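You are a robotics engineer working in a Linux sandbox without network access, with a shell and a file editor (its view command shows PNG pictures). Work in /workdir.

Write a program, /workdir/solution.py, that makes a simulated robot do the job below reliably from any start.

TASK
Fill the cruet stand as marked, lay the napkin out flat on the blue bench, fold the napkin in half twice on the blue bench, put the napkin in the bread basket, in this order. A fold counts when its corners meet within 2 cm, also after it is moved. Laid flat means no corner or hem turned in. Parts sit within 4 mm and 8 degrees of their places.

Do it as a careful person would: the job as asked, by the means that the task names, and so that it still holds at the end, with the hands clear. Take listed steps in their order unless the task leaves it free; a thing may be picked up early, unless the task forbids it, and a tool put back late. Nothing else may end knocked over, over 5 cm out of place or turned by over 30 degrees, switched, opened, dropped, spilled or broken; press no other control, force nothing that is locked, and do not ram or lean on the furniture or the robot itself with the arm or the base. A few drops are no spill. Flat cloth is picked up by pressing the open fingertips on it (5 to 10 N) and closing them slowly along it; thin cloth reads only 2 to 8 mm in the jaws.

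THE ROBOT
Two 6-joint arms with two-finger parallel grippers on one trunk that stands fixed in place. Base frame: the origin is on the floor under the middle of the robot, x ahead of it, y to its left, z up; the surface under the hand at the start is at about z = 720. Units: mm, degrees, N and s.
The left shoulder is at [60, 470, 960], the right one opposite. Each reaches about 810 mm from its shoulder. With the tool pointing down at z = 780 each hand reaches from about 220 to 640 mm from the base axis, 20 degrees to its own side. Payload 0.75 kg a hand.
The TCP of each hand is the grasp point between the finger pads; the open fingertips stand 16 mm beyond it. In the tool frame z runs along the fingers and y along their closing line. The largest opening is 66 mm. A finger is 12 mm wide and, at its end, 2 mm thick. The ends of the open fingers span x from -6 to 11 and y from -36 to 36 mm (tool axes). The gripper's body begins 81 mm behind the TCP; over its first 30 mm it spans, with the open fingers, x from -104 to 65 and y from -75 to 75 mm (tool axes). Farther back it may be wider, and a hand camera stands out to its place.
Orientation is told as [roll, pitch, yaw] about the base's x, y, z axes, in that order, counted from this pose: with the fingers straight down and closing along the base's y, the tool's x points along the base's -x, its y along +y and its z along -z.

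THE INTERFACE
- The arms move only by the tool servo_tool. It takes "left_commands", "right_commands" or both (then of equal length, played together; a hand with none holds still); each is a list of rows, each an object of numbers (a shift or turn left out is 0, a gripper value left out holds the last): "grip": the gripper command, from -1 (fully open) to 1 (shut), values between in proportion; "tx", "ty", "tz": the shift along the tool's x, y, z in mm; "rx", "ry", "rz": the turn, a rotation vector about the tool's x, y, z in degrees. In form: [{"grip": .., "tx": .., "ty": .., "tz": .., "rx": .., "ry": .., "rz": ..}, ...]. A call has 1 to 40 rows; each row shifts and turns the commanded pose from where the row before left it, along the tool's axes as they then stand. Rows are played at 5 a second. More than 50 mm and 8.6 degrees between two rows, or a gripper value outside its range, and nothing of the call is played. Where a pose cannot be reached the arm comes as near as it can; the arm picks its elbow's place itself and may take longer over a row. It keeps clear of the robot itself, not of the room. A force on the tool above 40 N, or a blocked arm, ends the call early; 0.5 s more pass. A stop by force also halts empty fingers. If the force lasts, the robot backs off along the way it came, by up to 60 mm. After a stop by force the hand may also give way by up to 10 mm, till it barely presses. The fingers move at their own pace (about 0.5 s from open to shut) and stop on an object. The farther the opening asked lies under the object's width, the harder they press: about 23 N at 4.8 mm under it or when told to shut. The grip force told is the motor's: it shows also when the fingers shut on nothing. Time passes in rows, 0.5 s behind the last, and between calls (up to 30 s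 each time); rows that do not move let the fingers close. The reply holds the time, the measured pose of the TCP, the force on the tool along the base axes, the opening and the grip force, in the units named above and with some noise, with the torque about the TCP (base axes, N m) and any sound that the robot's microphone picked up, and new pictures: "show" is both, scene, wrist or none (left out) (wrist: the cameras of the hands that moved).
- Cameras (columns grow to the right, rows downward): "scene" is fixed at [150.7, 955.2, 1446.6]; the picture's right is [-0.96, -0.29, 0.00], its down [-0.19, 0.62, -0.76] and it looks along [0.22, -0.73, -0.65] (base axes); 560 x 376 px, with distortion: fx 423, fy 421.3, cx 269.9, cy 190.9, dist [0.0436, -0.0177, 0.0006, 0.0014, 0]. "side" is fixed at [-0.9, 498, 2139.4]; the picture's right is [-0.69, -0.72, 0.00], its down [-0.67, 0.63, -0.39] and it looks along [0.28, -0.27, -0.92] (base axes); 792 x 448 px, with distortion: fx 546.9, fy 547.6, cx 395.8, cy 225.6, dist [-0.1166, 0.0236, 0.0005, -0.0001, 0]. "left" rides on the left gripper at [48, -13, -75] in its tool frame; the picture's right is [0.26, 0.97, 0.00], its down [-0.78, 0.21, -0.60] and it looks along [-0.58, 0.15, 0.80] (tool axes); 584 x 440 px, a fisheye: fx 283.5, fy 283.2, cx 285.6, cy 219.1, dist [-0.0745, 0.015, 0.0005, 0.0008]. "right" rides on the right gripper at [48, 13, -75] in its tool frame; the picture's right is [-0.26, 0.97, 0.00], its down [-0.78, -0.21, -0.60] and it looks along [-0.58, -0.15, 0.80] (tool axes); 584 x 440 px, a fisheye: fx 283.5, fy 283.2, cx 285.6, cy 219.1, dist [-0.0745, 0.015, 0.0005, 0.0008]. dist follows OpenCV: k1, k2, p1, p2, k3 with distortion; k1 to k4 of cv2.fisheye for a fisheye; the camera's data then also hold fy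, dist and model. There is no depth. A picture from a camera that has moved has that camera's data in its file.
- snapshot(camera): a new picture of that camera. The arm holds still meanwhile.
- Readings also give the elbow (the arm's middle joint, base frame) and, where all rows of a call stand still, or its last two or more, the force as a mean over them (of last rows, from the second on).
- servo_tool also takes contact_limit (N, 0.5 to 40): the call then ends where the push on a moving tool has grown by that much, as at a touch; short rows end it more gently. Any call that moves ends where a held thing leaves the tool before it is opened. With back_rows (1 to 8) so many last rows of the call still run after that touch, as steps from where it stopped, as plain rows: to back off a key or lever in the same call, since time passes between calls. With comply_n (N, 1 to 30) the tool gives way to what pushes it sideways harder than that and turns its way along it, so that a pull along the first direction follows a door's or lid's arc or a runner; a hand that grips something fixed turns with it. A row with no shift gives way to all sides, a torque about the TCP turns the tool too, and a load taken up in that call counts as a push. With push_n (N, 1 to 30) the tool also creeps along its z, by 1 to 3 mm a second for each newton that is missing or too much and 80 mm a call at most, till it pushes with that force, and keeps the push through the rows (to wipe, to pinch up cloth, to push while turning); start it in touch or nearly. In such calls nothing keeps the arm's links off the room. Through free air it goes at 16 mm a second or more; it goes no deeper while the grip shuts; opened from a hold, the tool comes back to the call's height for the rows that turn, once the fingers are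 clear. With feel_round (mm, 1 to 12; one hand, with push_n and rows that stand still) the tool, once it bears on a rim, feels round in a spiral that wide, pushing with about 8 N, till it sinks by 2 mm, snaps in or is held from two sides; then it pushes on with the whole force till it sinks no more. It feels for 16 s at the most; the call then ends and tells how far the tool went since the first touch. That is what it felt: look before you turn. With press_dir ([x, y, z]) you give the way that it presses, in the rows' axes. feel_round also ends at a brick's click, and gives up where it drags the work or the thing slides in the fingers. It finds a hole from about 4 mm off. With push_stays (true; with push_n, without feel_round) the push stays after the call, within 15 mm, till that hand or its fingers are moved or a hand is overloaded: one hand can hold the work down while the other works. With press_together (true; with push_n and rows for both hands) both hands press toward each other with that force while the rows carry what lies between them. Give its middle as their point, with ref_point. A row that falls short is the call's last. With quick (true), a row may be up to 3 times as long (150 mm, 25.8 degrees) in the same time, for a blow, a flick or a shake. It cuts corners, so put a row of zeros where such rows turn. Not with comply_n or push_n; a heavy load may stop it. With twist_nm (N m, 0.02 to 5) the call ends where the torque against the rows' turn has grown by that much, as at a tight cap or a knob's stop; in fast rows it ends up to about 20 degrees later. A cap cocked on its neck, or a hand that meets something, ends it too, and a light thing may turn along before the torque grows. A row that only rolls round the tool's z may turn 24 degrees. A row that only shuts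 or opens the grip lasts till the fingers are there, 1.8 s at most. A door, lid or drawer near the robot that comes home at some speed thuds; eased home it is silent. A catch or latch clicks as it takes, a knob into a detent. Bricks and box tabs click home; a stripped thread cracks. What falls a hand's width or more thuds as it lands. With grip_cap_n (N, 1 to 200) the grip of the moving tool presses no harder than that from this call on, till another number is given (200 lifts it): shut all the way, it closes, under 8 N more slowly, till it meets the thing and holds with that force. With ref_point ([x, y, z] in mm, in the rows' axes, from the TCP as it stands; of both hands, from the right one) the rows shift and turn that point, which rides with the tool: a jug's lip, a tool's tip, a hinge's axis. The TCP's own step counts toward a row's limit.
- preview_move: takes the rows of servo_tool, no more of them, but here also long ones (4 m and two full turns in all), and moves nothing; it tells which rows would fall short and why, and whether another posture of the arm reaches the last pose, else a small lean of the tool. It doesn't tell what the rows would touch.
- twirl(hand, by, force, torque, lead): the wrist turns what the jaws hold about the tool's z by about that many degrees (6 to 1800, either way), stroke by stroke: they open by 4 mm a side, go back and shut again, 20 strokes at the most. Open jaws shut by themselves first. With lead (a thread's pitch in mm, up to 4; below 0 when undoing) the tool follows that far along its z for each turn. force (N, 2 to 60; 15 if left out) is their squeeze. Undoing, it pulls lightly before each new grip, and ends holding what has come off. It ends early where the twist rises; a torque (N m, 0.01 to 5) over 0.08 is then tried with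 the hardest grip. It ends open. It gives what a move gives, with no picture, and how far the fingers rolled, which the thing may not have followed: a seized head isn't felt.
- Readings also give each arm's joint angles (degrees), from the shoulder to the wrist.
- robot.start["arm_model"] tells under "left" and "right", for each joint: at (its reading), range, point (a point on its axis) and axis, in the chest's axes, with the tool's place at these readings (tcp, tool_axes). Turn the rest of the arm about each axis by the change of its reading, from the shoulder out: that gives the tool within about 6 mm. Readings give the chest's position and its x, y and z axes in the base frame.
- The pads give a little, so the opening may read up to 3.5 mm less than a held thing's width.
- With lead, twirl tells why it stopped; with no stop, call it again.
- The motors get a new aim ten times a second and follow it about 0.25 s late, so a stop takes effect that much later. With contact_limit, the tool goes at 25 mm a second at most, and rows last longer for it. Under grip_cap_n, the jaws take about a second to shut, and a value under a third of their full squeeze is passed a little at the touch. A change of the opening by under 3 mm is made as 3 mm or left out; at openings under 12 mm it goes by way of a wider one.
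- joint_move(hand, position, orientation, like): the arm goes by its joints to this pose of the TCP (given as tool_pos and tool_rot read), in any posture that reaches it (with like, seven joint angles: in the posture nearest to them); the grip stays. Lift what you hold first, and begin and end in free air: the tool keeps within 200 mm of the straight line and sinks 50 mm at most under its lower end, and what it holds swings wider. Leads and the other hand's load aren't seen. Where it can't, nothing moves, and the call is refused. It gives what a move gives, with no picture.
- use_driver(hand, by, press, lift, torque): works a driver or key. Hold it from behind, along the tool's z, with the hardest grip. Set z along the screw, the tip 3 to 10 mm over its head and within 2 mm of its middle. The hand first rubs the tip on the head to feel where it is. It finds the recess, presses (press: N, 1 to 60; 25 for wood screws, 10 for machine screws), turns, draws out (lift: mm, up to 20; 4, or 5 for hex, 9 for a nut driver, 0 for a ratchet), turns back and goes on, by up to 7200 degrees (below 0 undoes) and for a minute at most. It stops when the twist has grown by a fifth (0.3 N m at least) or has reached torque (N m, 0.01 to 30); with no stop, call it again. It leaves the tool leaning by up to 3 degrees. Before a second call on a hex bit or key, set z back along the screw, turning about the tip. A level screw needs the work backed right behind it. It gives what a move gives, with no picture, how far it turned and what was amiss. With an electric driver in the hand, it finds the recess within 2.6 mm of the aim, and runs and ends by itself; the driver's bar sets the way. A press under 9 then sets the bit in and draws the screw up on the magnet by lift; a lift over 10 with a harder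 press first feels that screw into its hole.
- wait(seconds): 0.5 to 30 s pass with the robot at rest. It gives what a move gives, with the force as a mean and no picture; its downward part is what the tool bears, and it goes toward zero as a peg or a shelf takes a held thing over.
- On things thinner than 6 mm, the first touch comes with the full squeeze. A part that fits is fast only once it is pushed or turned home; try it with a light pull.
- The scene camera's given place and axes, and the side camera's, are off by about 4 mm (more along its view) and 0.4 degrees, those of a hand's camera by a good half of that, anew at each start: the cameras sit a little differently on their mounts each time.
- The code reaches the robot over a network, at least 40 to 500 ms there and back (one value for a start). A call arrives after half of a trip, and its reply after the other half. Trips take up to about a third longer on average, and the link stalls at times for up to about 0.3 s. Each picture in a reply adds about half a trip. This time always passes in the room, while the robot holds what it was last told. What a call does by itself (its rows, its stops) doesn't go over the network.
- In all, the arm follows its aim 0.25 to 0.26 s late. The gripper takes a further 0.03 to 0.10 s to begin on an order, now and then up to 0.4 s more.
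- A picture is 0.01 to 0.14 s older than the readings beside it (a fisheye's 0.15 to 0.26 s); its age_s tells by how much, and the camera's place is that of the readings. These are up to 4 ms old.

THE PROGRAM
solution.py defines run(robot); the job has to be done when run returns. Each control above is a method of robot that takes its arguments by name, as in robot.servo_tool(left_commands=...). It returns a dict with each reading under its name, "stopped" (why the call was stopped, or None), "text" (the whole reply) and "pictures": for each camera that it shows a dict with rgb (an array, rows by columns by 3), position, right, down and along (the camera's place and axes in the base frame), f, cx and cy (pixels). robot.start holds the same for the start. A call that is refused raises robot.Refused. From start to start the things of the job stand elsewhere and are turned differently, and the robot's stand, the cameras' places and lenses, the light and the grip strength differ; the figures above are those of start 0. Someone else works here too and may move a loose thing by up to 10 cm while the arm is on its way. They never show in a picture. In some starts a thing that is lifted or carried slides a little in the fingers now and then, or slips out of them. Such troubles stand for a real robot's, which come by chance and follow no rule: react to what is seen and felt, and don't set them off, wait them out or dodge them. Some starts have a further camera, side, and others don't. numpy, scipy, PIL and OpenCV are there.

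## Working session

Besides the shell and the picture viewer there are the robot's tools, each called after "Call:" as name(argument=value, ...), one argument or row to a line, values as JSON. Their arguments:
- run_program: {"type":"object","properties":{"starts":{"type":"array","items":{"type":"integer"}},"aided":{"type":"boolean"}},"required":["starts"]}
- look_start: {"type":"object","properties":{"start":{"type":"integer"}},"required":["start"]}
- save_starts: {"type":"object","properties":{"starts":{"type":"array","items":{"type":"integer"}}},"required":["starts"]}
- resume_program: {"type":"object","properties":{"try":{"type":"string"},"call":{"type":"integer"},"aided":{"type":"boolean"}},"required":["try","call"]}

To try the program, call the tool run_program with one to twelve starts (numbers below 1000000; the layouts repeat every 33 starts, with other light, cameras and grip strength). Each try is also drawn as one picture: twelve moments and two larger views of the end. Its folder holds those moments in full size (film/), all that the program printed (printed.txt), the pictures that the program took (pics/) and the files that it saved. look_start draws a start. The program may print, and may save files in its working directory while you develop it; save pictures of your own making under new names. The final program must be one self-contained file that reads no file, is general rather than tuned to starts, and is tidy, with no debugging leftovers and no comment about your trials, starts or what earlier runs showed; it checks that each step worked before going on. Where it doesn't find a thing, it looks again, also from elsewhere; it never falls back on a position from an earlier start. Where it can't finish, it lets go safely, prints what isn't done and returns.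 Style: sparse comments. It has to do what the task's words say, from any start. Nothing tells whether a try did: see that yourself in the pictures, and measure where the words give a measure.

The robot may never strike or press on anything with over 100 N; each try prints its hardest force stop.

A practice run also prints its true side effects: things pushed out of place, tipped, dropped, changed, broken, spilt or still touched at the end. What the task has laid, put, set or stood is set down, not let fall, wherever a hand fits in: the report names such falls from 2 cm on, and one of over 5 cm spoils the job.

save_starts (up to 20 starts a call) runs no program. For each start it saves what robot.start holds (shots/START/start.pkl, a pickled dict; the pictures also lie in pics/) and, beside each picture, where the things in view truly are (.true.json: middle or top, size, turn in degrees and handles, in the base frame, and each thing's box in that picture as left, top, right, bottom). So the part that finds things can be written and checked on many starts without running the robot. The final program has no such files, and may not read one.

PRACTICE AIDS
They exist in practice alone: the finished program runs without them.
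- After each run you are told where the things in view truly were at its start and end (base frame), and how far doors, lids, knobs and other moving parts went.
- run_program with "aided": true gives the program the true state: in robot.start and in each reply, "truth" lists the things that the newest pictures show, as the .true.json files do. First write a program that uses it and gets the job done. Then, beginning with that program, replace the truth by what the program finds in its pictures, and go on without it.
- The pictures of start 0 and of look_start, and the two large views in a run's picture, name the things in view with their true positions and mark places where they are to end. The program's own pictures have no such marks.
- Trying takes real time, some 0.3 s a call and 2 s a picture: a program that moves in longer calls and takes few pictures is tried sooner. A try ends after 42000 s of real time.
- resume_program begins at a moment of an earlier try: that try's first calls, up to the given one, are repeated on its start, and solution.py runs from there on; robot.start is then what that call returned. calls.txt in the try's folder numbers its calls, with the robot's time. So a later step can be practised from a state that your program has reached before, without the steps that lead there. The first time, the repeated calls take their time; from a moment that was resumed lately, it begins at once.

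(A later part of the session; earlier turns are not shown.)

```bash
cd /workdir; cat dev/parts/70_cloth.py
```

```text
# ---------------------------------------------------------------- handling the napkin

BITE = 45.0
INSET = 38.0
HANG = 285.0
HEM = 15.0
BACK = 16.0


class Hold:
    """A pinch at a point; its fingers close along a heading, which leads into the cloth."""

    def __init__(self, arm, point, inward, yaw, pitch, width=BITE):
        self.arm, self.point, self.inward = arm, np.asarray(point, float), inward
        self.yaw, self.pitch, self.width = yaw, pitch, width
        self.spin, self.last_pitch = 0, pitch
        self.shut = self.point + width / 2 * toward(inward)

    def pose(self, xy, height=0, spin=0, pitch=None):
        yaw = self.yaw + spin
        axes = tool_axes([0, self.pitch if pitch is None else pitch, yaw])
        return tipped(at_height(xy, TOUCH_Z + height), axes, yaw)

    def carried(self, xy, height, spin=0, pitch=None):
        return leaned(self.arm, self.pose(xy, height, spin, pitch))


class Lost(Exception):
    pass


class Hands:
    def __init__(self, rig, survey):
        self.rig, self.survey, self.room = rig, survey, survey.room

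    def look(self, target):
        arms = self.rig.arms
        self.rig.travel({arm: [within_reach(arm, raised(arm.goal, max(0, 930 - arm.goal[2])), 3),
                               self.survey.overview(arm, target)] for arm in arms}, 220, {arm: -1 for arm in arms})
        return [self.rig.look(arm) for arm in arms]

    def see(self, tag="look"):
        napkin = Napkin(self.look(np.array([430.0, 0])), self.room)
        self.debug(tag, napkin)
        if napkin.area:
            print("   seen %.3f" % (napkin.area / SIDE ** 2), napkin.sides.round(), "%.1f" % napkin.shear, napkin.tip_gaps.round(), np.round(napkin.dents))
        return napkin

    def level_pitches(self, arm, xy, yaw, width):
        """The tilts at which both fingertips can be set on a point, the least first."""
        for pitch in sorted(range(-48, 49, 6), key=abs):
            pose = tipped(at_height(xy, TOUCH_Z), tool_axes([0, pitch, yaw]), yaw)
            if in_reach(arm, pose, 4) and self.room.clearance(arm, pose, width) > 5:
                yield pitch

    def holds(self, arm, point, inward, width=BITE, leeway=(0,), tilts=1):
        """Possible pinches at a point, with their costs, the cheapest first."""
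        radial, found = heading(point - arm.shoulder[:2]), []
        for off, flip in itertools.product(leeway, (0, 180)):
            yaw = radial + wrap(inward + off - 90 + flip - radial)
            for pitch in itertools.islice(self.level_pitches(arm, point, yaw, width), tilts):
                cost = abs(off) + 0.7 * abs(pitch) + 0.1 * abs(yaw - radial)
                found.append((cost, Hold(arm, point, inward + off, yaw, pitch, width)))
        return sorted(found, key=lambda entry: entry[0])

    def pairs(self, options):
        """Pinches for both hands that leave each other room."""
        for pair in sorted(itertools.product(*options), key=lambda pair: pair[0][0] + pair[1][0]):
            holds = [hold for _, hold in pair]
            if between_hands(self.rig.arms, [hold.pose(hold.point) for hold in holds], holds[0].width) > 30:
                yield holds

    def touch_down(self, poses, force=7):
        """Lowers the fingertips till both bear on what is under them; returns the goals that keep them so."""
        pushes = {arm: arm.give(-(force[arm] if isinstance(force, dict) else force) * UP) for arm in poses}
        goals = {arm: pose + pushes[arm] for arm, pose in poses.items()}
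        for _ in range(6):
            self.rig.move({arm: [goal] for arm, goal in goals.items()}, 40, pressing=True)
            done = True
            for arm, pose in poses.items():
                now = arm.pose()
                held, roll = now[2] - goals[arm][2], pose[3] - now[3]
                if held < -0.6 * pushes[arm][2]:
                    goals[arm][2], done = now[2] + pushes[arm][2], False
                if abs(roll) > 0.2:
                    goals[arm][3], done = goals[arm][3] + roll, False
            if done:
                break
        return goals

    def work_jaws(self, goals, inward, width, draw=0):
        """Shuts or opens the jaws on the bench; the finger that lies toward inward stands still, or draws back."""
        travel = max(abs(width - arm.width) for arm in goals)
        done = np.r_[np.linspace(0, 1, int(travel / 4.5) + 2)[1:], 1, 1]
        paths, grips = {}, {}
        for arm, goal in goals.items():
            closing = tool_axes(goal[3:])[:, 1]
            shift = closing * np.sign(closing[:2] @ inward[arm]) * ((arm.width - width) / 2 - draw)
            paths[arm] = goal + done[:, None] * np.r_[shift, 0, 0, 0]
            grips[arm] = arm.grip + done * (grip_for(width) - arm.grip)
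        self.rig.play(paths, grips, pressing=True)

    def unload(self, arms):
        self.rig.play({arm: [raised(arm.pose(), rise) for rise in (-2, 1, 1, 1, 3)] for arm in arms}, pressing=True)

    def approach(self, poses, width):
        rig = self.rig
        rig.travel({arm: [within_reach(arm, raised(pose, 180) + [0, 40 * arm.side, 0, 0, 0, 0], 4), raised(pose, 60)]
                    for arm, pose in poses.items()}, 220, {arm: grip_for(width) for arm in poses})
        rig.travel({arm: [raised(pose, 12)] for arm, pose in poses.items()}, 90)

    def bite(self, poses, inward, width, force=7):
        """Presses the open fingertips on the cloth and gathers it between them."""
        self.rig.settle(list(poses), 1.5, 3)
        goals = self.touch_down(poses, force)
        self.work_jaws(goals, inward, width)
        self.unload(poses)

    def pinch(self, poses, inward, width):
        self.approach(poses, width)
        self.bite(poses, inward, 0)
        print("pinch", [(arm.width, tip_of(arm.pose()).round(1)) for arm in poses])

    def fits(self, holds, route, width=4):
        arms = [hold.arm for hold in holds]
        return all(all(in_reach(arm, pose, 3) and self.room.clearance(arm, pose, width) > 4 for arm, pose in zip(arms, poses))
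                   and (len(arms) == 1 or between_hands(arms, poses, width) > 22) for poses in route)

    def carry(self, holds, route, speed=150, **options):
        stopped = self.rig.move({hold.arm: poses for hold, poses in zip(holds, zip(*route))}, speed, **options)
        if stopped or min(hold.arm.width for hold in holds) < 0.6:
            print("lost", stopped, [hold.arm.width for hold in holds])
            raise Lost()

    def put_down(self):
        """Lowers whatever cloth is still held to the bench and lets go."""
        rig = self.rig
        holding = [arm for arm in rig.arms if arm.grip > 0 and arm.width > 0.6]
        for arm in rig.arms:
            if arm not in holding:
                self.survey.go(arm, self.survey.parking(arm), 66)
        routes = {}
        for arm in holding:
            tip = tip_of(arm.pose())
            xy = tip[:2] if len(holding) == 2 else np.array([400, 110 * arm.side])
            routes[arm] = [leaning(arm, at_height(np.maximum(xy, (290, -999)), z), arm.goal[5])
                           for z in (tip[2], TOUCH_Z + 25)]
        if routes:
            rig.move(routes, 120)
            rig.set_grip({arm: grip_for(40) for arm in holding})
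            rig.travel({arm: [within_reach(arm, raised(arm.pose(), 70), 3)] for arm in holding})

    def bar(self, holds, middle, span, height, across=90, share=1):
        """Poses for both hands with their fingertips on a level line, by that share turned for laying."""
        return [hold.carried(np.asarray(middle) + hold.arm.side * span / 2 * toward(across), height, share * hold.spin,
                             hold.pitch + share * (hold.last_pitch - hold.pitch)) for hold in holds]

    def lay_route(self, holds, span, way, hang=HANG):
        """From hanging to lying; it drags the hem a little where it first touches."""
        bar = lambda x, height: self.bar(holds, [x, 0], span, height)
        for last in range(590, 500, -15) if way > 0 else range(285, 340, 10):
            pitches = [next(self.level_pitches(hold.arm, [last, hold.arm.side * span / 2], hold.yaw + hold.spin, 25), None)
                       for hold in holds]
            if None in pitches:
                continue
            for hold, pitch in zip(holds, pitches):
                hold.last_pitch = pitch
            for first in range(215, 260, 15) if way > 0 else range(int(min(660, self.room.ledge[0] - 25)), 540, -15):
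                route = [bar(first, hang + 15), bar(first + way * 70, hang - 28), bar(last, 30)]
                if self.fits(holds, route):
                    return route
        return None

    def land(self, holds, poses):
        """Sets the pinched tips down moving backward, so that they trail outward, and unrolls the pinch."""
        rig = self.rig
        inward = {hold.arm: toward(hold.inward + hold.spin) for hold in holds}
        back = lambda hold, pose, by, height: hold.pose(tip_of(pose)[:2] + by * inward[hold.arm], height, hold.spin,
                                                        hold.last_pitch)
        rig.settle(list(inward), 3, 2)
        self.carry(holds, [[back(hold, pose, by, height) for hold, pose in zip(holds, poses)]
                           for by, height in ((2, 18), (BACK, 3))], 40, pressing=True)
        goals = self.touch_down({hold.arm: back(hold, pose, BACK, 0) for hold, pose in zip(holds, poses)}, 4)
        self.debug("landed")
        self.work_jaws(goals, inward, BITE + 4, BACK)
        self.unload(inward)
        rig.travel({arm: [within_reach(arm, raised(arm.pose(), 70), 3)] for arm in inward})

    def take(self, holds):
        self.pinch({hold.arm: hold.pose(hold.point) for hold in holds},
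                   {hold.arm: toward(hold.inward) for hold in holds}, BITE)

    def corner_holds(self, arm, corner, count=6):
        return self.holds(arm, corner.tip + INSET * toward(corner.inward), corner.inward,
                          leeway=(0, 15, -15, 30, -30, 45, -45))[:count]

    def plan_spread(self, corners, body):
        arms = self.rig.arms
        way = 1 if wrap(heading(body - corners[1].tip) - heading(corners[0].tip - corners[1].tip)) > 0 else -1
        for holds in itertools.islice(self.pairs(list(map(self.corner_holds, arms, corners))), 8):
            for hold, corner in zip(holds, corners):
                hold.spin = wrap(90 + 90 * way + hold.arm.side * way * 45 - corner.inward)
            if not self.lay_route(holds, 250, way):
                continue
            line, middle = holds[0].shut - holds[1].shut, (holds[0].shut + holds[1].shut) / 2
            route = [self.bar(holds, middle + f * ([420, 0] - middle), norm(line) - 6 * f, 60 + 280 * f,
                              heading(line) + f * wrap(90 - heading(line)), f) for f in np.linspace(0, 1, 5)]
            if self.fits(holds, route):
                return holds, route, way
        return None

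    def stretch(self, holds, span):
        arms = self.rig.arms
        for want in np.arange(span + 6, 345, 12):
            self.carry(holds, [self.bar(holds, [420, 0], want, 340)], 60, pressing=True)
            span = norm(tip_of(arms[0].pose()) - tip_of(arms[1].pose()))
            if want - span > 5:
                break
        print("span", span.round(), [arm.width for arm in arms])
        return span - 2

    def spread(self, holds, route, way):
        """Lifts the napkin by two tips, draws it taut between them and lays it out."""
        self.take(holds)
        self.carry(holds, route[:1], 90)
        self.carry(holds, route[1:])
        span = self.stretch(holds, norm(holds[0].shut - holds[1].shut))
        lay = self.lay_route(holds, span, way)
        if lay is None:
            raise Lost()
        self.carry(holds, [[raised(pose, 30) for pose in lay[0]], lay[0]])
        self.rig.settle(self.rig.arms, 4, 2)
        self.debug("start")
        self.carry(holds, lay[1:], 120)
        self.debug("laid")
        self.land(holds, lay[-1])

    def plan_trail(self, corner):
        options = sorted((entry for arm in self.rig.arms for entry in self.corner_holds(arm, corner)), key=lambda entry: entry[0])
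        for _, hold in options:
            side = hold.arm.side
            first = np.array([290.0, -150 * side])
            for last in np.array([[570, 220], [570, 180], [570, 140], [520, 140]]) * [1, side]:
                hold.spin = wrap(heading(first - last) - hold.inward)
                hold.last_pitch = next(self.level_pitches(hold.arm, last, hold.yaw + hold.spin, 50), None)
                if hold.last_pitch is None:
                    continue
                above = np.array([400.0, 0])
                route = [[hold.carried(hold.shut, 60)], [hold.carried(hold.shut + 0.5 * (above - hold.shut), 300)],
                         [hold.carried(above, 450, hold.spin / 2, 0)], [hold.carried(first, 440, hold.spin, 0)],
                         [hold.carried(first + 0.2 * (last - first), 340, hold.spin, 0)],
                         [hold.carried(last, 30, hold.spin, hold.last_pitch)]]
                if self.fits([hold], route):
                    return [hold], route
        return None

    def trail(self, holds, route):
        """Lifts the napkin by one tip till it hangs, and draws it out across the bench."""
        self.survey.park(self.rig.other(holds[0].arm))
        self.take(holds)
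        self.carry(holds, route[:1], 90)
        self.carry(holds, route[1:4])
        self.debug("start")
        self.carry(holds, route[4:], 130)
        self.land(holds, route[-1])

    def open_out(self, napkin, last):
        """One step toward a flat napkin; last holds the points where the step before let go."""
        def worth(corner):
            trailing = min([norm(corner.tip - point) for point in last], default=0) > 200
            return np.clip(corner.trueness, 0, 0.8) + 0.3 * (corner.opening < 105) + 0.3 * trailing

        corners = sorted(napkin.corners, key=worth, reverse=True)
        pairs = [pair for pair in itertools.permutations(corners[:6], 2) if 150 < norm(pair[0].tip - pair[1].tip) < 350]
        pairs.sort(key=lambda pair: -sum(map(worth, pair)) - norm(pair[0].tip - pair[1].tip) / 600
                   + abs(wrap(heading(pair[0].tip - pair[1].tip) - 90)) / 600)
        for pair in pairs if last or napkin.area > 0.4 * SIDE ** 2 else ():
            plan = self.plan_spread(pair, napkin.middle)
            if plan:
                print("spread", [(c.tip.round().tolist(), round(c.trueness, 2)) for c in pair], plan[2],
                      [(round(h.inward - c.inward), h.pitch, round(h.spin)) for h, c in zip(plan[0], pair)])
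                self.spread(*plan)
                return [tip_of(arm.goal)[:2] for arm in self.rig.arms]
        for corner in corners:
            plan = self.plan_trail(corner)
            if plan:
                print("trail", corner.tip.round(), round(corner.trueness, 2), plan[0][0].arm.name)
                self.trail(*plan)
                return [tip_of(plan[0][0].arm.goal)[:2]]
        raise Unfinished("the napkin lies where it cannot be picked up")

    def touches(self, arm, points, beside=None):
        """Ways to lead the shut fingertips through points on the bench, the most upright first."""
        radial, found = heading(np.mean(points, 0) - arm.shoulder[:2]), []
        leans = [np.zeros(3)] + [np.r_[tilt * toward(radial + 90 + way), 0]
                                 for tilt in (10, 20, 30, 40) for way in range(0, 360, 45)]
        for yaw in radial + np.array([0, 45, -45, 90, -90, 135, -135]):
            route, cost = [], 0.1 * abs(yaw - radial)
            for xy in points:
                for lean in leans:
                    pose = tipped(at_height(xy, TOUCH_Z), turn(lean) @ tool_axes([0, 0, yaw]), yaw)
                    if in_reach(arm, pose, 4) and self.room.clearance(arm, pose, 4) > 5 and (
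                            beside is None or between_hands((arm, self.rig.other(arm)), (pose, beside), 4) > 15):
                        route.append(pose)
                        cost += norm(lean) / len(points)
                        break
            if len(route) == len(points):
                found.append((cost, np.array(route)))
        return sorted(found, key=lambda entry: entry[0])

    def bear_down(self, poses, forces):
        """Sets shut fingertips on the bench; returns by how much each goal lies off its pose."""
        rig = self.rig
        rig.travel({arm: [within_reach(arm, raised(pose, 130) + [0, 40 * arm.side, 0, 0, 0, 0], 4), raised(pose, 14)]
                    for arm, pose in poses.items()},
                   200, {arm: 1 for arm in poses})
        rig.settle(list(poses), 3, 2)
        goals = self.touch_down(poses, forces)
        return {arm: goals[arm] - pose for arm, pose in poses.items()}

    def stroke(self, tracks, force=4):
        """Draws the cloth along the bench under shut fingertips, through each hand's points."""
        rig = self.rig
        routes = {arm: self.touches(arm, points)[0][1] for arm, points in tracks.items()}
        offsets = self.bear_down({arm: route[0] for arm, route in routes.items()}, force)
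        starts = {arm: tip_of(arm.pose()) - tip_of(route[0]) for arm, route in routes.items()}
        rig.move({arm: route[1:] + offsets[arm] for arm, route in routes.items()}, 50, pressing=True)
        for _ in range(2):
            lags = {arm: (tip_of(route[-1]) + starts[arm] - tip_of(arm.pose()))[:2] for arm, route in routes.items()}
            print("lags", list(lags.values()))
            if max(map(norm, lags.values())) > 2:
                rig.move({arm: [arm.goal + np.r_[np.clip(lags[arm], -5, 5), 0, 0, 0, 0]] for arm in routes}, 50, pressing=True)
        self.unload(routes)
        rig.travel({arm: [within_reach(arm, raised(arm.pose(), 70), 3)] for arm in routes})

    def free(self, middle, across, length, depth, margin=3):
        """Whether a rectangle of bench is clear; its length runs along across."""
        local = box_surface((-length / 2, length / 2), (-depth / 2, depth / 2), (0, 0), 20)
        points = local @ about_z(across).T + at_height(middle, BENCH_Z + 10)
        return self.room.gap(points).min() > margin and points[:, 0].min() > self.room.front

    def fold_route(self, holds, end, across, ahead, drag):
        """Lifts a ridge till both halves hang, and lays them down behind it."""
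        line, middle = holds[0].point - holds[1].point, (holds[0].point + holds[1].point) / 2
        span, hang = norm(line), SIDE / 2 - holds[0].width / 2
        start = end - (hang + drag) * ahead
        if not self.free((start + end) / 2 + 10 * ahead, across, span + 2 * HEM, hang + drag + 20):
            return None
        for hold in holds:
            hold.spin = across - heading(line)
        bar = lambda at, height, share=1: self.bar(holds, at, span, height, across - (1 - share) * holds[0].spin, share)
        route = [bar(middle, 50, 0), bar(middle, hang + 45, 0)]
        route += [bar(middle + f * (start - middle), hang + 45, f) for f in (0.25, 0.5, 0.75, 1)]
        route += [bar(start, hang + 18), bar(start + (drag + 20) * ahead, hang - 25), bar(end - 10 * ahead, 20), bar(end, 8)]
        route += [bar(end + 25 * ahead, 11), bar(end + 25 * ahead, 70)]
        return route if self.fits(holds, route[::-1][:2], 22) and self.fits(holds, route[::-1][2:]) else None

    def plan_fold(self, points, width, places):
        line = heading(points[0] - points[1])
        options = [self.holds(arm, point, line + 90, width, tilts=9) for arm, point in zip(self.rig.arms, points)]
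        pairs, kinds = [], set()
        for holds in self.pairs(options):
            kind = tuple(round(hold.yaw) for hold in holds)
            if kind not in kinds:
                kinds.add(kind)
                pairs.append(holds)
        for place, holds in itertools.product(places, pairs):
            route = self.fold_route(holds, *place)
            if route:
                print("fold", place, [(round(h.yaw), h.pitch) for h in holds])
                return holds, route
        return None

    def fold(self, holds, route):
        rig, arms = self.rig, self.rig.arms
        self.pinch({hold.arm: hold.pose(hold.point) for hold in holds}, {arm: np.zeros(2) for arm in arms}, 66)
        self.debug('pinched')
        self.carry(holds, route[:2], 80)
        print([arm.width for arm in arms])
        self.carry(holds, route[2:7], 120)
        rig.settle(arms, 3, 2)
        self.debug("start")
        self.carry(holds, route[7:10], 90)
        self.debug("laid")
        rig.set_grip({arm: grip_for(22) for arm in arms}, 2)
        rig.travel(dict(zip(arms, zip(*route[10:]))), 80)

    def first_places(self):
        places = [(abs(side) + 0.5 * abs(x - 400) + 3 * tilt + 2 * (60 - drag) + 0.3 * abs(side), x, side, tilt, far, drag)
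                  for x in range(370, 461, 15) for side in range(-60, 91, 15) for tilt in (5, 15, 25, 35) for far in (1, -1)
                  for drag in (60, 40, 25)]
        for _, x, side, tilt, far, drag in sorted(places):
            across = 90 - far * (90 - tilt)
            ahead = toward(90 + far * tilt)
            yield np.array([x, side]) + 60 * ahead, across, ahead, drag

    def square_up(self, napkin):
        """Draws out the shorter diagonal of a sheared napkin."""
        ends = min((napkin.frame[::2], napkin.frame[1::2]), key=lambda ends: norm(ends[0] - ends[1]))
        ends = ends[np.argsort(-ends[:, 1])]
        tracks = {}
        for arm, end, way in zip(self.rig.arms, ends, unit(ends - ends[::-1])):
            start = end - max(45, (275 - end[0]) / max(-way[0], 0.5)) * way
            tracks[arm] = [start, start + 1.7 * abs(napkin.shear) * way]
        print("square up")
        self.stroke(tracks, 5)

    def flatten(self):
        last, strokes = [], 0
        for step in range(30):
            napkin = self.see()
            try:
                if not napkin.is_flat() or strokes == 3:
                    last, strokes = self.open_out(napkin, last), 0
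                elif abs(napkin.shear) > 1.3:
                    strokes += 1
                    self.square_up(napkin)
                else:
                    return napkin
            except Lost:
                self.put_down()
        raise Unfinished("the napkin could not be laid flat")

    def halve(self, napkin):
        plan = self.plan_fold(napkin.midline(HEM, 14), 66, self.first_places())
        if plan is None:
            raise Lost()
        self.fold(*plan)
        return self.see("fold1")
```

```bash
cd /workdir; cat dev/parts/50_survey.py dev/parts/52_mover.py dev/parts/30_room.py
```

```text
# ---------------------------------------------------------------- looking around

def camera_on_tool(arm):
    """The hand camera's place, and the middle of its free field of view, in the tool frame."""
    return np.array([48.0, -13.0 * arm.side, -75.0]), unit([-0.2, 0.05 * arm.side, 0.98])


def viewpoint(arm, target, yaw, slant, distance):
    """The pose from which the hand's camera sees the target along a ray that leans toward yaw."""
    place, ray = camera_on_tool(arm)
    angles = np.array([0.0, 11.5 - slant, yaw])
    return np.r_[np.asarray(target) - tool_axes(angles) @ (place + distance * ray), angles]


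def aimed(arm, wrist, target, roll):
    """The pose with the wrist at this point and the camera on the target, rolled about its line of sight."""
    place, axes = camera_on_tool(arm)[0] + [0, 0, arm.hand], TOOL_DOWN
    for _ in range(8):
        line = unit(target - wrist - axes @ place)
        yaw = heading((target - wrist)[:2])
        level = about_z(yaw) @ about_y(11.5 - np.degrees(np.arctan2(line[:2] @ toward(yaw), -line[2])))
        axes = turn(roll * line) @ level @ TOOL_DOWN
    return np.r_[wrist + arm.hand * axes[:, 2], tool_angles(axes)]


def in_reach(arm, poses, spare=8):
    return all(arm.posture(pose)[1] > spare for pose in np.atleast_2d(poses))


class Survey:
    """Finds the things and calibrates the arms on the stand."""

    def __init__(self, rig):
        self.rig, self.calibration = rig, Calibration(rig.arms)
        self.room = Room(self.calibration)

    def parking(self, arm):
        return np.array([380, arm.side * 520, 1080, 0, 0, 0.0])

    def go(self, arm, pose, width=None, floor=930):
        """To a pose by a way that leads over everything on the bench."""
        route = [pose]
        if arm.goal[2] < floor - 5:
            route.insert(0, within_reach(arm, raised(arm.goal, floor - arm.goal[2]), 3))
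        if pose[2] < floor - 5:
            route.insert(-1, within_reach(arm, raised(pose, floor - pose[2]), 3))
        self.rig.travel({arm: route}, 220, width and {arm: grip_for(width)})

    def park(self, arm):
        self.go(arm, self.parking(arm))

    def see(self, arm, pose):
        self.go(arm, pose, 66, 910)
        return self.rig.look(arm)

    def see_stand(self, view, around=None):
        around = self.room.stand if around is None else around
        sighting = sight_stand(view, around, self.room.hidden(view, stand=around))
        if sighting:
            self.calibration.add(sighting)
        return sighting

    def find_stand(self, around=None):
        left, around = self.rig.left, self.room.stand if around is None else around
        places = [(320, 330), (320, 130), (320, 530), (500, 330), (500, 130), (500, 530)]
        for x, y in ([] if around is None else [np.maximum(around[:2], (300, 0))]) + places:
            view = self.see(left, within_reach(left, viewpoint(left, [x, y, STAND_TOP], 0, 11.5 + (x - 320) / 12, 400)))
            if self.see_stand(view, around):
                return view
        raise Unfinished("the cruet stand was not found")

    def calibrate(self, arm, poses, wanted):
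        """Sees the stand in several postures."""
        views, seen = [], 0
        for pose in poses:
            if seen < wanted and in_reach(arm, pose, 8):
                views.append(self.see(arm, pose))
                seen += self.see_stand(views[-1]) is not None
        if seen < 4:
            raise Unfinished("the %s hand could not see the cruet stand" % arm.name)
        return views

    def middle(self):
        return on_stand(self.calibration.stand, np.zeros(3))

    def near_poses(self, arm):
        for yaw, slant, distance in [(80, 30, 300), (140, 15, 280), (20, 0, 270), (-60, 35, 320), (-120, 25, 300),
                                     (-170, 35, 380), (-90, 5, 270), (-30, 20, 300), (40, 20, 300)]:
            options = [viewpoint(arm, self.middle(), yaw, slant + more, distance + farther)
                       for farther in range(0, 301, 30) for more in (0, 8, 16, 24, -10)]
            yield from [pose for pose in options if in_reach(arm, pose, 15) and pose[2] > 915 and pose[0] > 215][:1]

    def far_poses(self, arm):
        for azimuth, radius, z, roll in [(62, 540, 1130, 0), (68, 560, 1080, 40), (52, 560, 1090, 30),
                                         (45, 550, 1080, -25), (55, 500, 1170, -45), (66, 560, 1070, -30),
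                                         (66, 500, 1200, 20), (56, 570, 1060, 0), (60, 530, 1140, 45)]:
            wrist = np.r_[arm.shoulder[:2] + radius * toward(azimuth), z]
            yield aimed(arm, wrist, self.middle(), roll)

    def overview(self, arm, target):
        line = target[:2] - arm.shoulder[:2]
        radius = np.clip(norm(line) - 200, 220, 510)
        wrist = arm.shoulder + np.r_[radius * unit(line), min(330, np.sqrt(580 ** 2 - radius ** 2))]
        return aimed(arm, wrist, at_height(target[:2] - 50 * unit(line), BENCH_Z), 0)

    def sweep(self, shift=0):
        """Pictures of the bench around the stand."""
        left, views = self.rig.left, []
        for x, across, yaw in [(400, 160, 30), (560, 130, 0), (620, -130, -15), (450, -170, -45)]:
            target = [x - shift / 2, self.room.stand[1] + across + np.sign(across) * shift, BENCH_Z]
            pose = viewpoint(left, target, yaw + shift / 4, 28, 400)
            views.append(self.see(left, within_reach(left, np.r_[max(pose[0], 290), pose[1:]])))
        return views

    def see_basket(self):
        right, room = self.rig.right, self.room
        views = []
        for target in ([] if room.basket is None else [room.basket[:2]]) + [
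                np.array([x, room.stand[1] + across]) for x, across in ((380, -580), (420, -440), (360, -720))]:
            views.append(self.see(right, self.overview(right, target)))
            found = find_basket(views[-2:], target)
            if found is not None:
                room.basket = found
                return views
        raise Unfinished("the bread basket was not found")

    def begin(self):
        """Calibrates both arms and finds the stand, the ledge and the basket; returns the left hand's pictures."""
        (left, right), room = self.rig.arms, self.room
        self.park(right)
        views = [self.find_stand()]
        views += self.calibrate(left, self.near_poses(left), 7)
        for _ in range(3):
            places = len(self.calibration.places)
            self.park(left)
            self.calibrate(right, self.far_poses(right), 6)
            self.park(right)
            views.append(self.find_stand())
            if len(self.calibration.places) == places:
                break
            self.calibration.forget(right)
        views = [view.update() for view in views]
        for shift in (0, 80):
            views += self.sweep(shift)
            room.ledge = room.ledge or find_ledge(views[-4:] + self.see_basket())
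            if room.ledge:
                self.park(right)
                return views
        raise Unfinished("the end of the bench was not found")


def within_reach(arm, pose, spare=10):
    """The pose, drawn toward the shoulder as far as needed."""
    inward = np.r_[unit(arm.shoulder[:2] - pose[:2]), np.zeros(4)]
    for back in range(0, 300, 10):
        if in_reach(arm, pose + back * inward, spare):
            return pose + back * inward
    return pose


# ---------------------------------------------------------------- making room on the bench

ZONE = 250.0  # the napkin needs the bench clear this far to each side
LEEWAY = 40.0  # how far from its place the stand may be left


class Mover:
    """Slides the stand and the basket along the bench, and keeps count so that they can be put back."""

    def __init__(self, rig, survey):
        self.rig, self.survey, self.room = rig, survey, survey.room
        self.stand_shift, self.basket_shift = np.zeros(2), np.zeros(2)

    def draw(self, arm, pose, width, step):
        """Grips from above and draws the thing along; returns how far it went in the hand."""
        rig = self.rig
        step = np.r_[step, 0, 0, 0, 0]
        self.survey.go(arm, raised(pose, 50), width)
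        rig.travel({arm: [pose]}, 60)
        rig.settle([arm], 1.5, 3)
        rig.set_grip({arm: 1}, 4)
        start = arm.pose()
        print("draw", arm.width, step[:2])
        if 1.5 < arm.width < width - 6:
            rig.move({arm: [raised(pose + step, 1)]}, 45, pressing=True)
            rig.move({arm: [raised(arm.pose(), -1)]}, 45, pressing=True)
        moved = (arm.pose() - start)[:2]
        rig.set_grip({arm: grip_for(width)}, 4)
        rig.travel({arm: [within_reach(arm, raised(arm.goal, 60), 2)]}, 70)
        return moved

    def slide_stand(self, step):
        arm, room = self.rig.left, self.room
        ring = at_height(on_stand(room.stand, np.r_[HANDLE, 0]), HANDLE_TOP - 8)
        radial = heading(ring - arm.shoulder)
        moved = self.draw(arm, np.r_[ring, 0, 0, radial + (room.stand[2] - radial) % 180 - 90], 24, step)
        self.stand_shift += moved
        self.survey.find_stand(room.stand + np.r_[moved, 0])

    def slide_basket(self, step):
        arm, room = self.rig.right, self.room
        rim = room.basket[:2] + (BASKET_HALF - 7) * toward(room.basket[2] - 90)
        moved = self.draw(arm, np.r_[rim, BASKET_RIM + 2, 0, 0, room.basket[2]], 34, step)
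        self.basket_shift += moved
        room.basket = room.basket + np.r_[moved, 0]
        self.survey.see_basket()

    def free_step(self, step):
        """As much of a shift as the stand has room for."""
        room = self.room
        rim = on_stand(room.stand, box_surface((-85, 85), (-70, 70), (0, 0), 15))
        feet = np.array([foot + np.r_[-cruet.radius, 0, cruet.height - 30] for cruet, foot in room.feet().items()
                         if cruet in room.seated] + [rim[0]])
        points = np.vstack([rim, feet])
        gaps = [room.gap(points + np.r_[share * step, 0], ["stand"] + room.seated).min() for share in np.linspace(0, 1, 21)]
        return step * (np.argmin(np.r_[np.array(gaps) > min(8, gaps[0] - 0.5), False]) - 1) / 20

    def make_room(self):
        room, square = self.room, np.array([[1, 1, 0], [1, -1, 0], [-1, 1, 0], [-1, -1, 0]])
        for _ in range(3):
            lack = ZONE - on_stand(room.stand, square * np.r_[STAND_HALF, 0])[:, 1].min()
            if lack > 15:
                self.slide_stand(self.free_step(np.array([0, lack])))
        for _ in range(3):
            lack = ZONE + room.basket[1] + BASKET_HALF * np.abs(toward(room.basket[2])).sum()
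            if lack > 15:
                self.slide_basket(np.array([0, -lack]))

    def put_back(self):
        for _ in range(4):
            if abs(self.basket_shift[1]) > 8:
                self.survey.see_basket()
                self.slide_basket(-self.basket_shift)
        self.survey.park(self.rig.right)
        for _ in range(4):
            if abs(self.stand_shift[1]) > 8:
                self.survey.find_stand()
                self.slide_stand(self.free_step(np.array([0, -self.stand_shift[1]])))
        self.survey.park(self.rig.left)
        if norm(self.basket_shift) > 45 or norm(self.stand_shift) > 48:
            raise Unfinished("the stand or the basket is not back in its place")


# ---------------------------------------------------------------- clearance

TIP = 16.0
TOUCH_Z = BENCH_Z + 3
DECK_EDGE, DECK_TOP = 181.0, 838.0
BASKET_HALF, BASKET_FLOOR, BASKET_RIM = 125.0, BENCH_Z + 6, BENCH_Z + 30


def box_surface(x, y, z, step):
    axes = [np.linspace(a, b, int(abs(b - a) / step) + 2) for a, b in (x, y, z)]
    points = np.stack(np.meshgrid(*axes, indexing="ij"), -1)
    inner = np.zeros(points.shape[:3], bool)
    inner[1:-1, 1:-1, 1:-1] = True
    return points[~inner]


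@functools.lru_cache(None)
def hand_shape(side, width):
    """Points on the gripper in the tool frame."""
    parts = [box_surface((-28, 25), (-75, 75), (-97, -72), 14),
             box_surface((25, 65), (-26 * side, 0), (-92, -68), 14),
             box_surface((-117, -40), (-28, 28), (-137, -93), 16),
             box_surface((-40, 25), (-25, 25), (-225, -97), 20)]
    for sign, z in itertools.product((1, -1), np.linspace(-72, TIP, 12)):
        low, high, thick = (np.interp(z, (-72, -50, -25, 0, TIP), values)
                            for values in ((-28, -24, -17, -8, -6), (28, 28, 20, 13, 11), (24, 22, 15, 8, 3)))
        parts.append([[x, sign * (width / 2 + y), z] for x in np.linspace(low, high, 4) for y in (0, thick)])
    return np.vstack(parts)


def hand_points(arm, pose, width):
    return hand_shape(arm.side, int(width)) @ tool_axes(pose[3:]).T + pose[:3]


def link_points(arm, pose):
    """Points along the middles of the forearm and the upper arm."""
    q = arm.posture(pose)[0] + arm.errors[:6]
    elbow = arm.shoulder + arm.upper * (about_z(-arm.side * q[0]) @ about_y(q[1] + arm.crank))[:, 2]
    wrist = pose[:3] - arm.hand * tool_axes(pose[3:])[:, 2]
    return np.vstack([np.linspace(wrist, elbow, 12), np.linspace(elbow, arm.shoulder, 8)[1:5]])


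def outside(*depths):
    """The distance from a solid, given how far a point lies beyond each of its perpendicular bounds."""
    return (np.sqrt(sum(np.maximum(depth, 0) ** 2 for depth in depths))
            + np.minimum(functools.reduce(np.maximum, depths), 0))


def from_post(points, xy, radius, top):
    return outside(norm(points[..., :2] - xy[:2]) - radius, points[..., 2] - top)


def from_block(points, place, half, top):
    local = np.abs((points[..., :2] - place[:2]) @ about_z(place[2])[:2, :2]) - half
    return outside(local[..., 0], local[..., 1], points[..., 2] - top)


def from_stand(points, stand):
    local = (points - on_stand(stand, np.r_[HANDLE, 0])) @ about_z(stand[2])
    ring = outside(np.abs(local[..., 0]) - 3, norm(local[..., 1:] - [0, HANDLE_TOP - 21 - STAND_TOP]) - 22)
    return np.minimum.reduce([from_block(points, stand, STAND_HALF, STAND_TOP), ring,
                              from_post(points, on_stand(stand, np.r_[HANDLE, 0]), 4, HANDLE_TOP - 20)])


class Room:
    """What is known to stand on and around the bench."""

    def __init__(self, calibration):
        self.calibration = calibration
        self.ledge, self.basket, self.loose, self.seated = None, None, {}, []

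    @property
    def stand(self):
        return self.calibration.stand

    def seat(self, cruet, stand=None):
        return at_height(on_stand(self.stand if stand is None else stand, cruet.well), WELL_FLOOR)

    def feet(self, stand=None):
        return {**self.loose, **{cruet: self.seat(cruet, stand) for cruet in self.seated}}

    def hidden(self, view, margin=6, but=None, stand=None):
        """Where a picture shows fingers or cruets."""
        mask = blind(view, margin)
        for cruet, foot in self.feet(stand).items():
            for rings in cruet.rings(2) if cruet is not but else ():
                points = rings + foot
                points[:, 2] = np.maximum(points[:, 2], STAND_TOP if cruet in self.seated else 0)
                paint_hull(mask, view, points)
        return mask

    @property
    def front(self):
        return max(self.ledge[0] - 540, DECK_EDGE)

    def before_ledge(self, points):
        return self.ledge[0] + self.ledge[1] * points[..., 1] - points[..., 0]

    def gap(self, points, without=()):
        """How far each point is from the nearest thing, the bench's top aside."""
        x, z = points[..., 0], points[..., 2]
        gaps = [outside(x - DECK_EDGE, z - DECK_TOP, DECK_TOP - 52 - z)]
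        if self.ledge:
            gaps.append(self.before_ledge(points) - 4 + 0.6 * np.maximum(z - BENCH_Z - 60, 0))
        if self.basket is not None and "basket" not in without:
            gaps.append(np.maximum(from_block(points, self.basket, BASKET_HALF, BASKET_RIM),
                                   -from_block(points, self.basket, BASKET_HALF - 14, 2000)))
        if "stand" not in without:
            gaps.append(from_stand(points, self.stand))
        for cruet, foot in self.feet().items():
            if cruet not in without:
                apart = norm(points[..., :2] - foot[:2])
                gaps += [outside(apart - radius, z - foot[2] - top) for radius, top in cruet.steps]
        return np.minimum.reduce(gaps)

    def clearance(self, arm, pose, width, without=()):
        points = hand_points(arm, pose, width)
        body = points[(points - pose[:3]) @ tool_axes(pose[3:])[:, 2] < -25]
        return min(self.gap(points, without).min(), body[:, 2].min() - BENCH_Z,
                   self.gap(link_points(arm, pose), without).min() - 30)


def between_hands(arms, poses, width):
    clouds = [(hand_points(arm, pose, width), link_points(arm, pose)) for arm, pose in zip(arms, poses)]
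    return min(cKDTree(a).query(b)[0].min() - 30 * (i + j) - 4
               for (i, a), (j, b) in itertools.product(enumerate(clouds[0]), enumerate(clouds[1])))


def tip_of(pose):
    return pose[:3] + TIP * tool_axes(pose[3:])[:, 2]


def tipped(tip, axes, yaw):
    """The pose with the fingertips at a point, its yaw near the given one."""
    angles = tool_angles(axes)
    angles[2] = yaw + wrap(angles[2] - yaw)
    return np.r_[tip - TIP * axes[:, 2], angles]


def leaned(arm, pose, spare=14):
    """The pose, leaning outward about the fingertips as far as the reach asks."""
    tip, axes = tip_of(pose), tool_axes(pose[3:])
    hinge = np.cross(unit(np.r_[tip[:2] - arm.shoulder[:2], 0]), UP)
    best = (-999, pose)
    for tilt in range(0, 46 if tip[2] < BENCH_Z + 60 else 76, 3):
        moved = tipped(tip, turn(tilt * hinge) @ axes, pose[5])
        room = arm.posture(moved)[1]
        if room > (spare if tip[2] > BENCH_Z + 120 else 5):
            return moved
        best = max(best, (room - tilt / 10, moved), key=lambda entry: entry[0])
    return best[1]


def leaning(arm, tip, yaw):
    return leaned(arm, tipped(tip, tool_axes([0, 0, yaw]), yaw))
```

```bash
cd /workdir/dev; cat g9.py; cat g10.py; cat sheet.py; cat ck.py; cat build.sh; cat log.sh; cat h1.py; python3 ck.py 057_start8 | tail -40
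```

```text
"""g9.py RUN:k,k ... : orthophotos of looks, with the true corners"""
import sys,glob; sys.path.insert(0,'/workdir/dev')
from devkit import *
ims=[]; cols=int(sys.argv[1]); size=int(sys.argv[2])
for a in sys.argv[3:]:
    r,ks=a.split(':')
    for k in ks.split(','):
        d=pickle.load(open('/workdir/runs/%s/look%02d.pkl'%(r,int(k)),'rb')); oc=d['oc']; c=oc[:,:2].mean(0).round()
        grid=Grid(c-200,c+200,1.0); a,b=[orth(v,grid) for v in d['views']]
        dl,dr=[norm(at_height(grid.points,722)-v.position) for v in d['views']]
        useL=a[1]&((dl<dr)|~b[1]); im=np.ascontiguousarray(np.where(useL[...,None],a[0],b[0])[::-1,::-1])
        for p in oc:
            q=tuple(int(x) for x in (399-grid.cell(p))[::-1]); cv2.circle(im,q,2,(0,255,0),-1); cv2.putText(im,'%d'%(p[2]-720),q,0,.45,(0,0,0),1)
        cv2.putText(im,'%s %s'%(r[-2:],k),(2,14),0,.5,(255,255,0),1); ims.append(cv2.resize(im,(size,size)))
ims+=[ims[0]*0]*(-len(ims)%cols)
png('o.png',np.vstack([np.hstack(ims[k:k+cols]) for k in range(0,len(ims),cols)]))
import sys,glob; sys.path.insert(0,'/workdir/dev')
from devkit import *
for r in sys.argv[1:]:
  for f in sorted(glob.glob('/workdir/runs/%s/look*.pkl'%r)):
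    d=pickle.load(open(f,'rb')); oc=d['oc']
    if oc is None or d['t']['lies_open']<.88: continue
    N=Napkin(d['views'],d['room']); o=oc[[np.argmin(norm(oc[:,:2]-p)) for p in N.frame]]
    a,b,c,e=o[:,:2]; ts=np.degrees(np.arcsin(unit(b-a+c-e)@unit(e-a+c-b)))
    print(f[-17:-11],f[-6:-4],'sh %4.1f true %4.1f'%(N.shear,ts),'blunt',[int(t[2]) for t in N.tips],'in',[int((p[:2]-t[0])@t[1]) for p,t in zip(o,N.tips)])
"""sheet.py RUN cols size [a b]: the topNN pictures of one run"""
import sys,glob,cv2,numpy as np
c,n=int(sys.argv[2]),int(sys.argv[3]); f=sorted(glob.glob('/workdir/runs/%s*/top*.png'%sys.argv[1]))
if len(sys.argv)>4: f=f[int(sys.argv[4]):int(sys.argv[5])]
ims=[cv2.imread(x) for x in f]; h=n*ims[0].shape[0]//ims[0].shape[1]
ims=[cv2.resize(i,(n,h),interpolation=cv2.INTER_AREA) for i in ims]; ims+=[ims[0]*0]*(-len(ims)%c)
cv2.imwrite('/workdir/dev/o.png',np.vstack([np.hstack(ims[k:k+c]) for k in range(0,len(ims),c)]))
import sys,glob,re
for d in sorted(glob.glob('/workdir/runs/%s*'%sys.argv[1])):
    calls=[l.split() for l in open(d+'/calls.txt') if l[:1].isdigit()]; out=[]
    for t,l in sorted((float(re.findall(r'ck_([\d.]+)_',f)[0]),f.split('_')[-1][:-4]) for f in glob.glob(d+'/ck_*')):
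        c=[c for c in calls if c[3]=='wait' and abs(float(c[1])-t)<0.35]
        if len(sys.argv)<3 or any(a==l for a in sys.argv[2:]): out.append('%s:%s'%(l,c[-1][0] if c else '?'))
    print(d.split('/')[-1],*out)
#!/bin/sh
cd /workdir/dev; cat parts/*.py > sol.py; python3 -m py_compile sol.py
#!/bin/bash
# log.sh RUN [pattern] : compact cloth log
for d in /workdir/runs/$1*; do echo "== ${d##*/}"; grep -E "${2:-^ *[0-9]+ (pic|end)|seen|^lost|^square|^layers|^midline}" $d/out.txt | sed -e 's/np.float64//g; s/, /,/g; s/\. / /g; s/\.\]/]/g; s/  */ /g' | awk '/pic|end/{printf "\n%s", $0; next} {printf " |%s", $0}' | sed -e 's/ look \[\[[^ ]*\]\]//; s/ shear//' | cut -c1-230 | tail -${3:-99}; echo; done
import sys,glob; sys.path.insert(0,'/workdir/dev')
from devkit import *
ims=[]
for r in sys.argv[1:]:
  for f in sorted(glob.glob('/workdir/runs/%s*/scoop*.pkl'%r)):
    tag,v,s=pickle.load(open(f,'rb'))
    if tag!='before': continue
    al=np.arange(-15,95,.25); h=np.arange(30,-20,-.25)
    P=s.point(0,2,0)+al[None,:,None]*np.r_[s.along,0]+h[:,None,None]*UP
    rgb=sample(smooth(v,.5),v.project(P)); w=hues(rgb)[1]
    im=(255*(rgb/255)**.6).astype(np.uint8); m=np.dstack([np.clip(128+w*500,0,255)]*3).astype(np.uint8)
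    for k in (im,m):
        for a in range(0,91,10): cv2.circle(k,(int((a+15)*4),120),1,(0,255,0),-1)
    d=unit(s.point(45,2,0)-v.position); print(f[-24:],'elev',np.degrees(np.arcsin(-d[2])).round(),d[:2]@s.along,d[:2]@s.inward,norm(s.point(45,2,0)-v.position))
    ims.append(np.vstack([im,m]))
ims+=[ims[0]*0]*(-len(ims)%4)
png('o.png',np.vstack([np.hstack(ims[k:k+4]) for k in range(0,len(ims),4)]))
057_start8 filled:239 room:260 look.0:266 look.1:290 look.2:323 look.3:349 look.4:382 look.5:414 look.6:450 look.7:483 look.8:516 look.9:547 look.10:579 look.11:597 look.12:626 look.13:657 look.14:691 look.15:724 look.16:754 look.17:784 look.18:812 look.19:841 look.20:872 look.21:903 look.22:933 fold1.23:956 fold2.24:977 stowed.25:1007
```

```bash
cd /workdir/dev; python3 g9.py 3 500 057_start8:3,4 057_start3:12,13,14,17
```

```text
(no output)
```

View /workdir/dev/o.png

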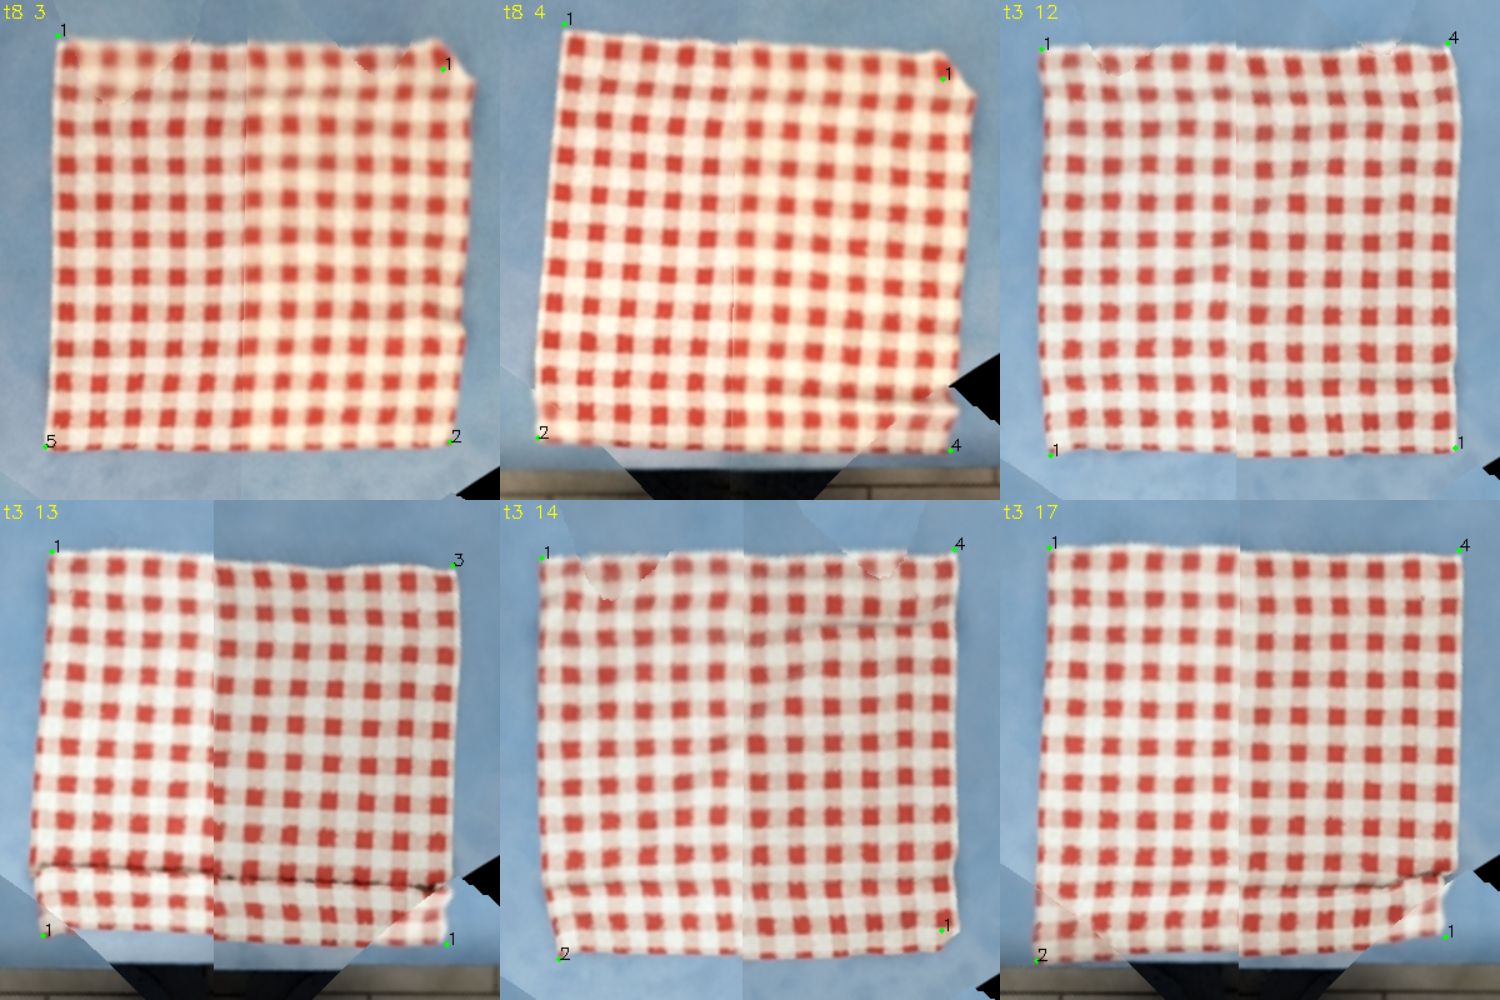

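```bash
cd /workdir; grep -nE "^ *[0-9]+ (pic|start|laid|landed)|^spread|^trail" runs/057_start8/out.txt | cut -c1-170 | head -40
```

```text
76: 323 pic0 look [[361, 102, 1], [453, 7, 1], [431, 177, 28], [357, 201, 1]] 0.2 top 64 shear {}
78:trail [355. 202.] 0.31 left
81: 369 pic1 look [[375, 77, 1], [370, -72, 4], [490, -8, 1], [597, 274, 3]] 0.42 top 31 shear {}
83:spread [([584.0, 273.0], np.float64(0.38)), ([345.0, 47.0], np.float64(0.53))] -1 [(0, 0, 62), (0, -12, 50)]
88: 418 pic2 look [[328, -142, 1], [435, -203, 1], [540, 80, 1], [237, 164, 3]] 0.76 top 20 shear {}
90:spread [([534.0, 80.0], np.float64(0.73)), ([455.0, -209.0], np.float64(0.46))] 1 [(0, -6, 14), (0, 0, -5)]
94: 460 pic3 look [[325, -169, 2], [623, -162, 1], [649, 146, 1], [320, 155, 5]] 0.97 top 12 shear -1.7 314 316
96:spread [([319.0, 157.0], np.float64(0.79)), ([318.0, -173.0], np.float64(0.76))] -1 [(0, 0, 3), (0, 0, 2)]
100: 510 pic4 look [[233, -176, 4], [530, -170, 1], [573, 132, 1], [242, 154, 2]] 0.97 top 12 shear -3.4 314 317
102:spread [([570.0, 134.0], np.float64(0.74)), ([238.0, 156.0], np.float64(0.75))] -1 [(0, -6, 95), (45, -18, 91)]
106: 560 pic5 look [[568, -164, 4], [541, 141, 1], [252, 166, 1], [249, -161, 1]] 0.95 top 15 shear -4.6 316 304
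108:spread [([243.0, -159.0], np.float64(0.72)), ([568.0, -163.0], np.float64(0.86))] -1 [(-45, -18, -89), (0, -6, -92)]
113: 613 pic6 look [[251, -168, 3], [553, -140, 1], [579, 164, 1], [253, 162, 1]] 0.94 top 9 shear -5.3 315 317
115:spread [([576.0, 164.0], np.float64(0.72)), ([250.0, 165.0], np.float64(0.71))] -1 [(0, -6, 91), (30, -18, 90)]
119: 664 pic7 look [[569, -170, 2], [546, 135, 1], [242, 172, 7], [246, -153, 4]] 0.96 top 14 shear -7.2 315 315
121:spread [([241.0, -154.0], np.float64(0.65)), ([564.0, -167.0], np.float64(0.84))] -1 [(-30, -18, -84), (0, 0, -92)]
125: 715 pic8 look [[216, -170, 5], [528, -150, 1], [558, 152, 4], [245, 159, 6]] 0.96 top 21 shear -6.6 313 317
127:spread [([244.0, 162.0], np.float64(0.72)), ([229.0, -171.0], np.float64(0.75))] -1 [(0, 0, 9), (0, 6, 2)]
131: 763 pic9 look [[223, -162, 4], [527, -140, 1], [553, 167, 3], [245, 167, 4]] 0.93 top 14 shear -6.4 307 319
133:spread [([552.0, 169.0], np.float64(0.75)), ([239.0, 167.0], np.float64(0.67))] -1 [(0, 0, 91), (45, -24, 88)]
137: 814 pic10 look [[575, -134, 5], [533, 169, 1], [228, 172, 10], [273, -150, 6]] 0.94 top 25 shear -6.7 316 304
139:spread [([528.0, 193.0], np.float64(0.38)), ([574.0, -132.0], np.float64(0.86))] 1 [(0, 0, -20), (0, -12, -3)]
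143: 842 pic11 look [[583, -98, 4], [426, 110, 10], [246, 185, 7], [260, -140, 8]] 0.77 top 37 shear {}
145:spread [([258.0, -142.0], np.float64(0.77)), ([585.0, -96.0], np.float64(0.71))] -1 [(0, -18, -96), (0, -18, -112)]
149: 889 pic12 look [[230, -162, 4], [536, -124, 1], [550, 182, 7], [247, 169, 7]] 0.95 top 18 shear -7.6 306 319
151:spread [([551.0, 184.0], np.float64(0.72)), ([524.0, -153.0], np.float64(0.33))] 1 [(0, 0, -5), (0, 0, 22)]
155: 936 pic13 look [[344, -198, 3], [639, -127, 1], [637, 173, 3], [319, 126, 9]] 0.94 top 12 shear -8.3 312 312
157:spread [([315.0, 127.0], np.float64(0.78)), ([341.0, -198.0], np.float64(0.83))] -1 [(0, 0, -7), (0, 0, -4)]
161: 986 pic14 look [[248, -170, 3], [573, -127, 1], [559, 186, 4], [244, 155, 6]] 0.94 top 16 shear -5.1 322 319
163:spread [([557.0, 190.0], np.float64(0.7)), ([241.0, 156.0], np.float64(0.53))] -1 [(0, 0, 85), (30, -18, 83)]
167:1037 pic15 look [[553, -189, 5], [555, 137, 1], [238, 136, 1], [249, -164, 11]] 0.9 top 17 shear -2.9 313 311
169:spread [([560.0, 139.0], np.float64(0.64)), ([547.0, -188.0], np.float64(0.85))] 1 [(0, -6, 4), (0, 0, 4)]
173:1082 pic16 look [[644, -161, 3], [641, 170, 3], [322, 173, 2], [326, -149, 11]] 0.94 top 15 shear -2.0 327 319
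175:spread [([318.0, 175.0], np.float64(0.68)), ([323.0, -154.0], np.float64(0.75))] -1 [(0, 0, -7), (0, 0, -2)]
180:1129 pic17 look [[567, -137, 4], [530, 189, 4], [222, 155, 2], [242, -170, 8]] 0.96 top 12 shear 1.0 327 319
182:spread [([528.0, 193.0], np.float64(0.77)), ([563.0, -135.0], np.float64(0.83))] 1 [(0, 0, -8), (0, -6, -6)]
186:1173 pic18 look [[648, -170, 3], [638, 160, 4], [325, 146, 2], [326, -177, 9]] 0.95 top 12 shear 0.9 327 318
188:spread [([323.0, -181.0], np.float64(0.8)), ([644.0, -170.0], np.float64(0.55))] -1 [(0, -42, -94), (0, -24, -89)]
192:1220 pic19 look [[226, -169, 8], [557, -165, 4], [552, 158, 3], [257, 154, 6]] 0.94 top 18 shear -3.1 313 323
194:spread [([549.0, 162.0], np.float64(0.69)), ([554.0, -167.0], np.float64(0.78))] 1 [(0, 0, -2), (0, 0, 1)]
```

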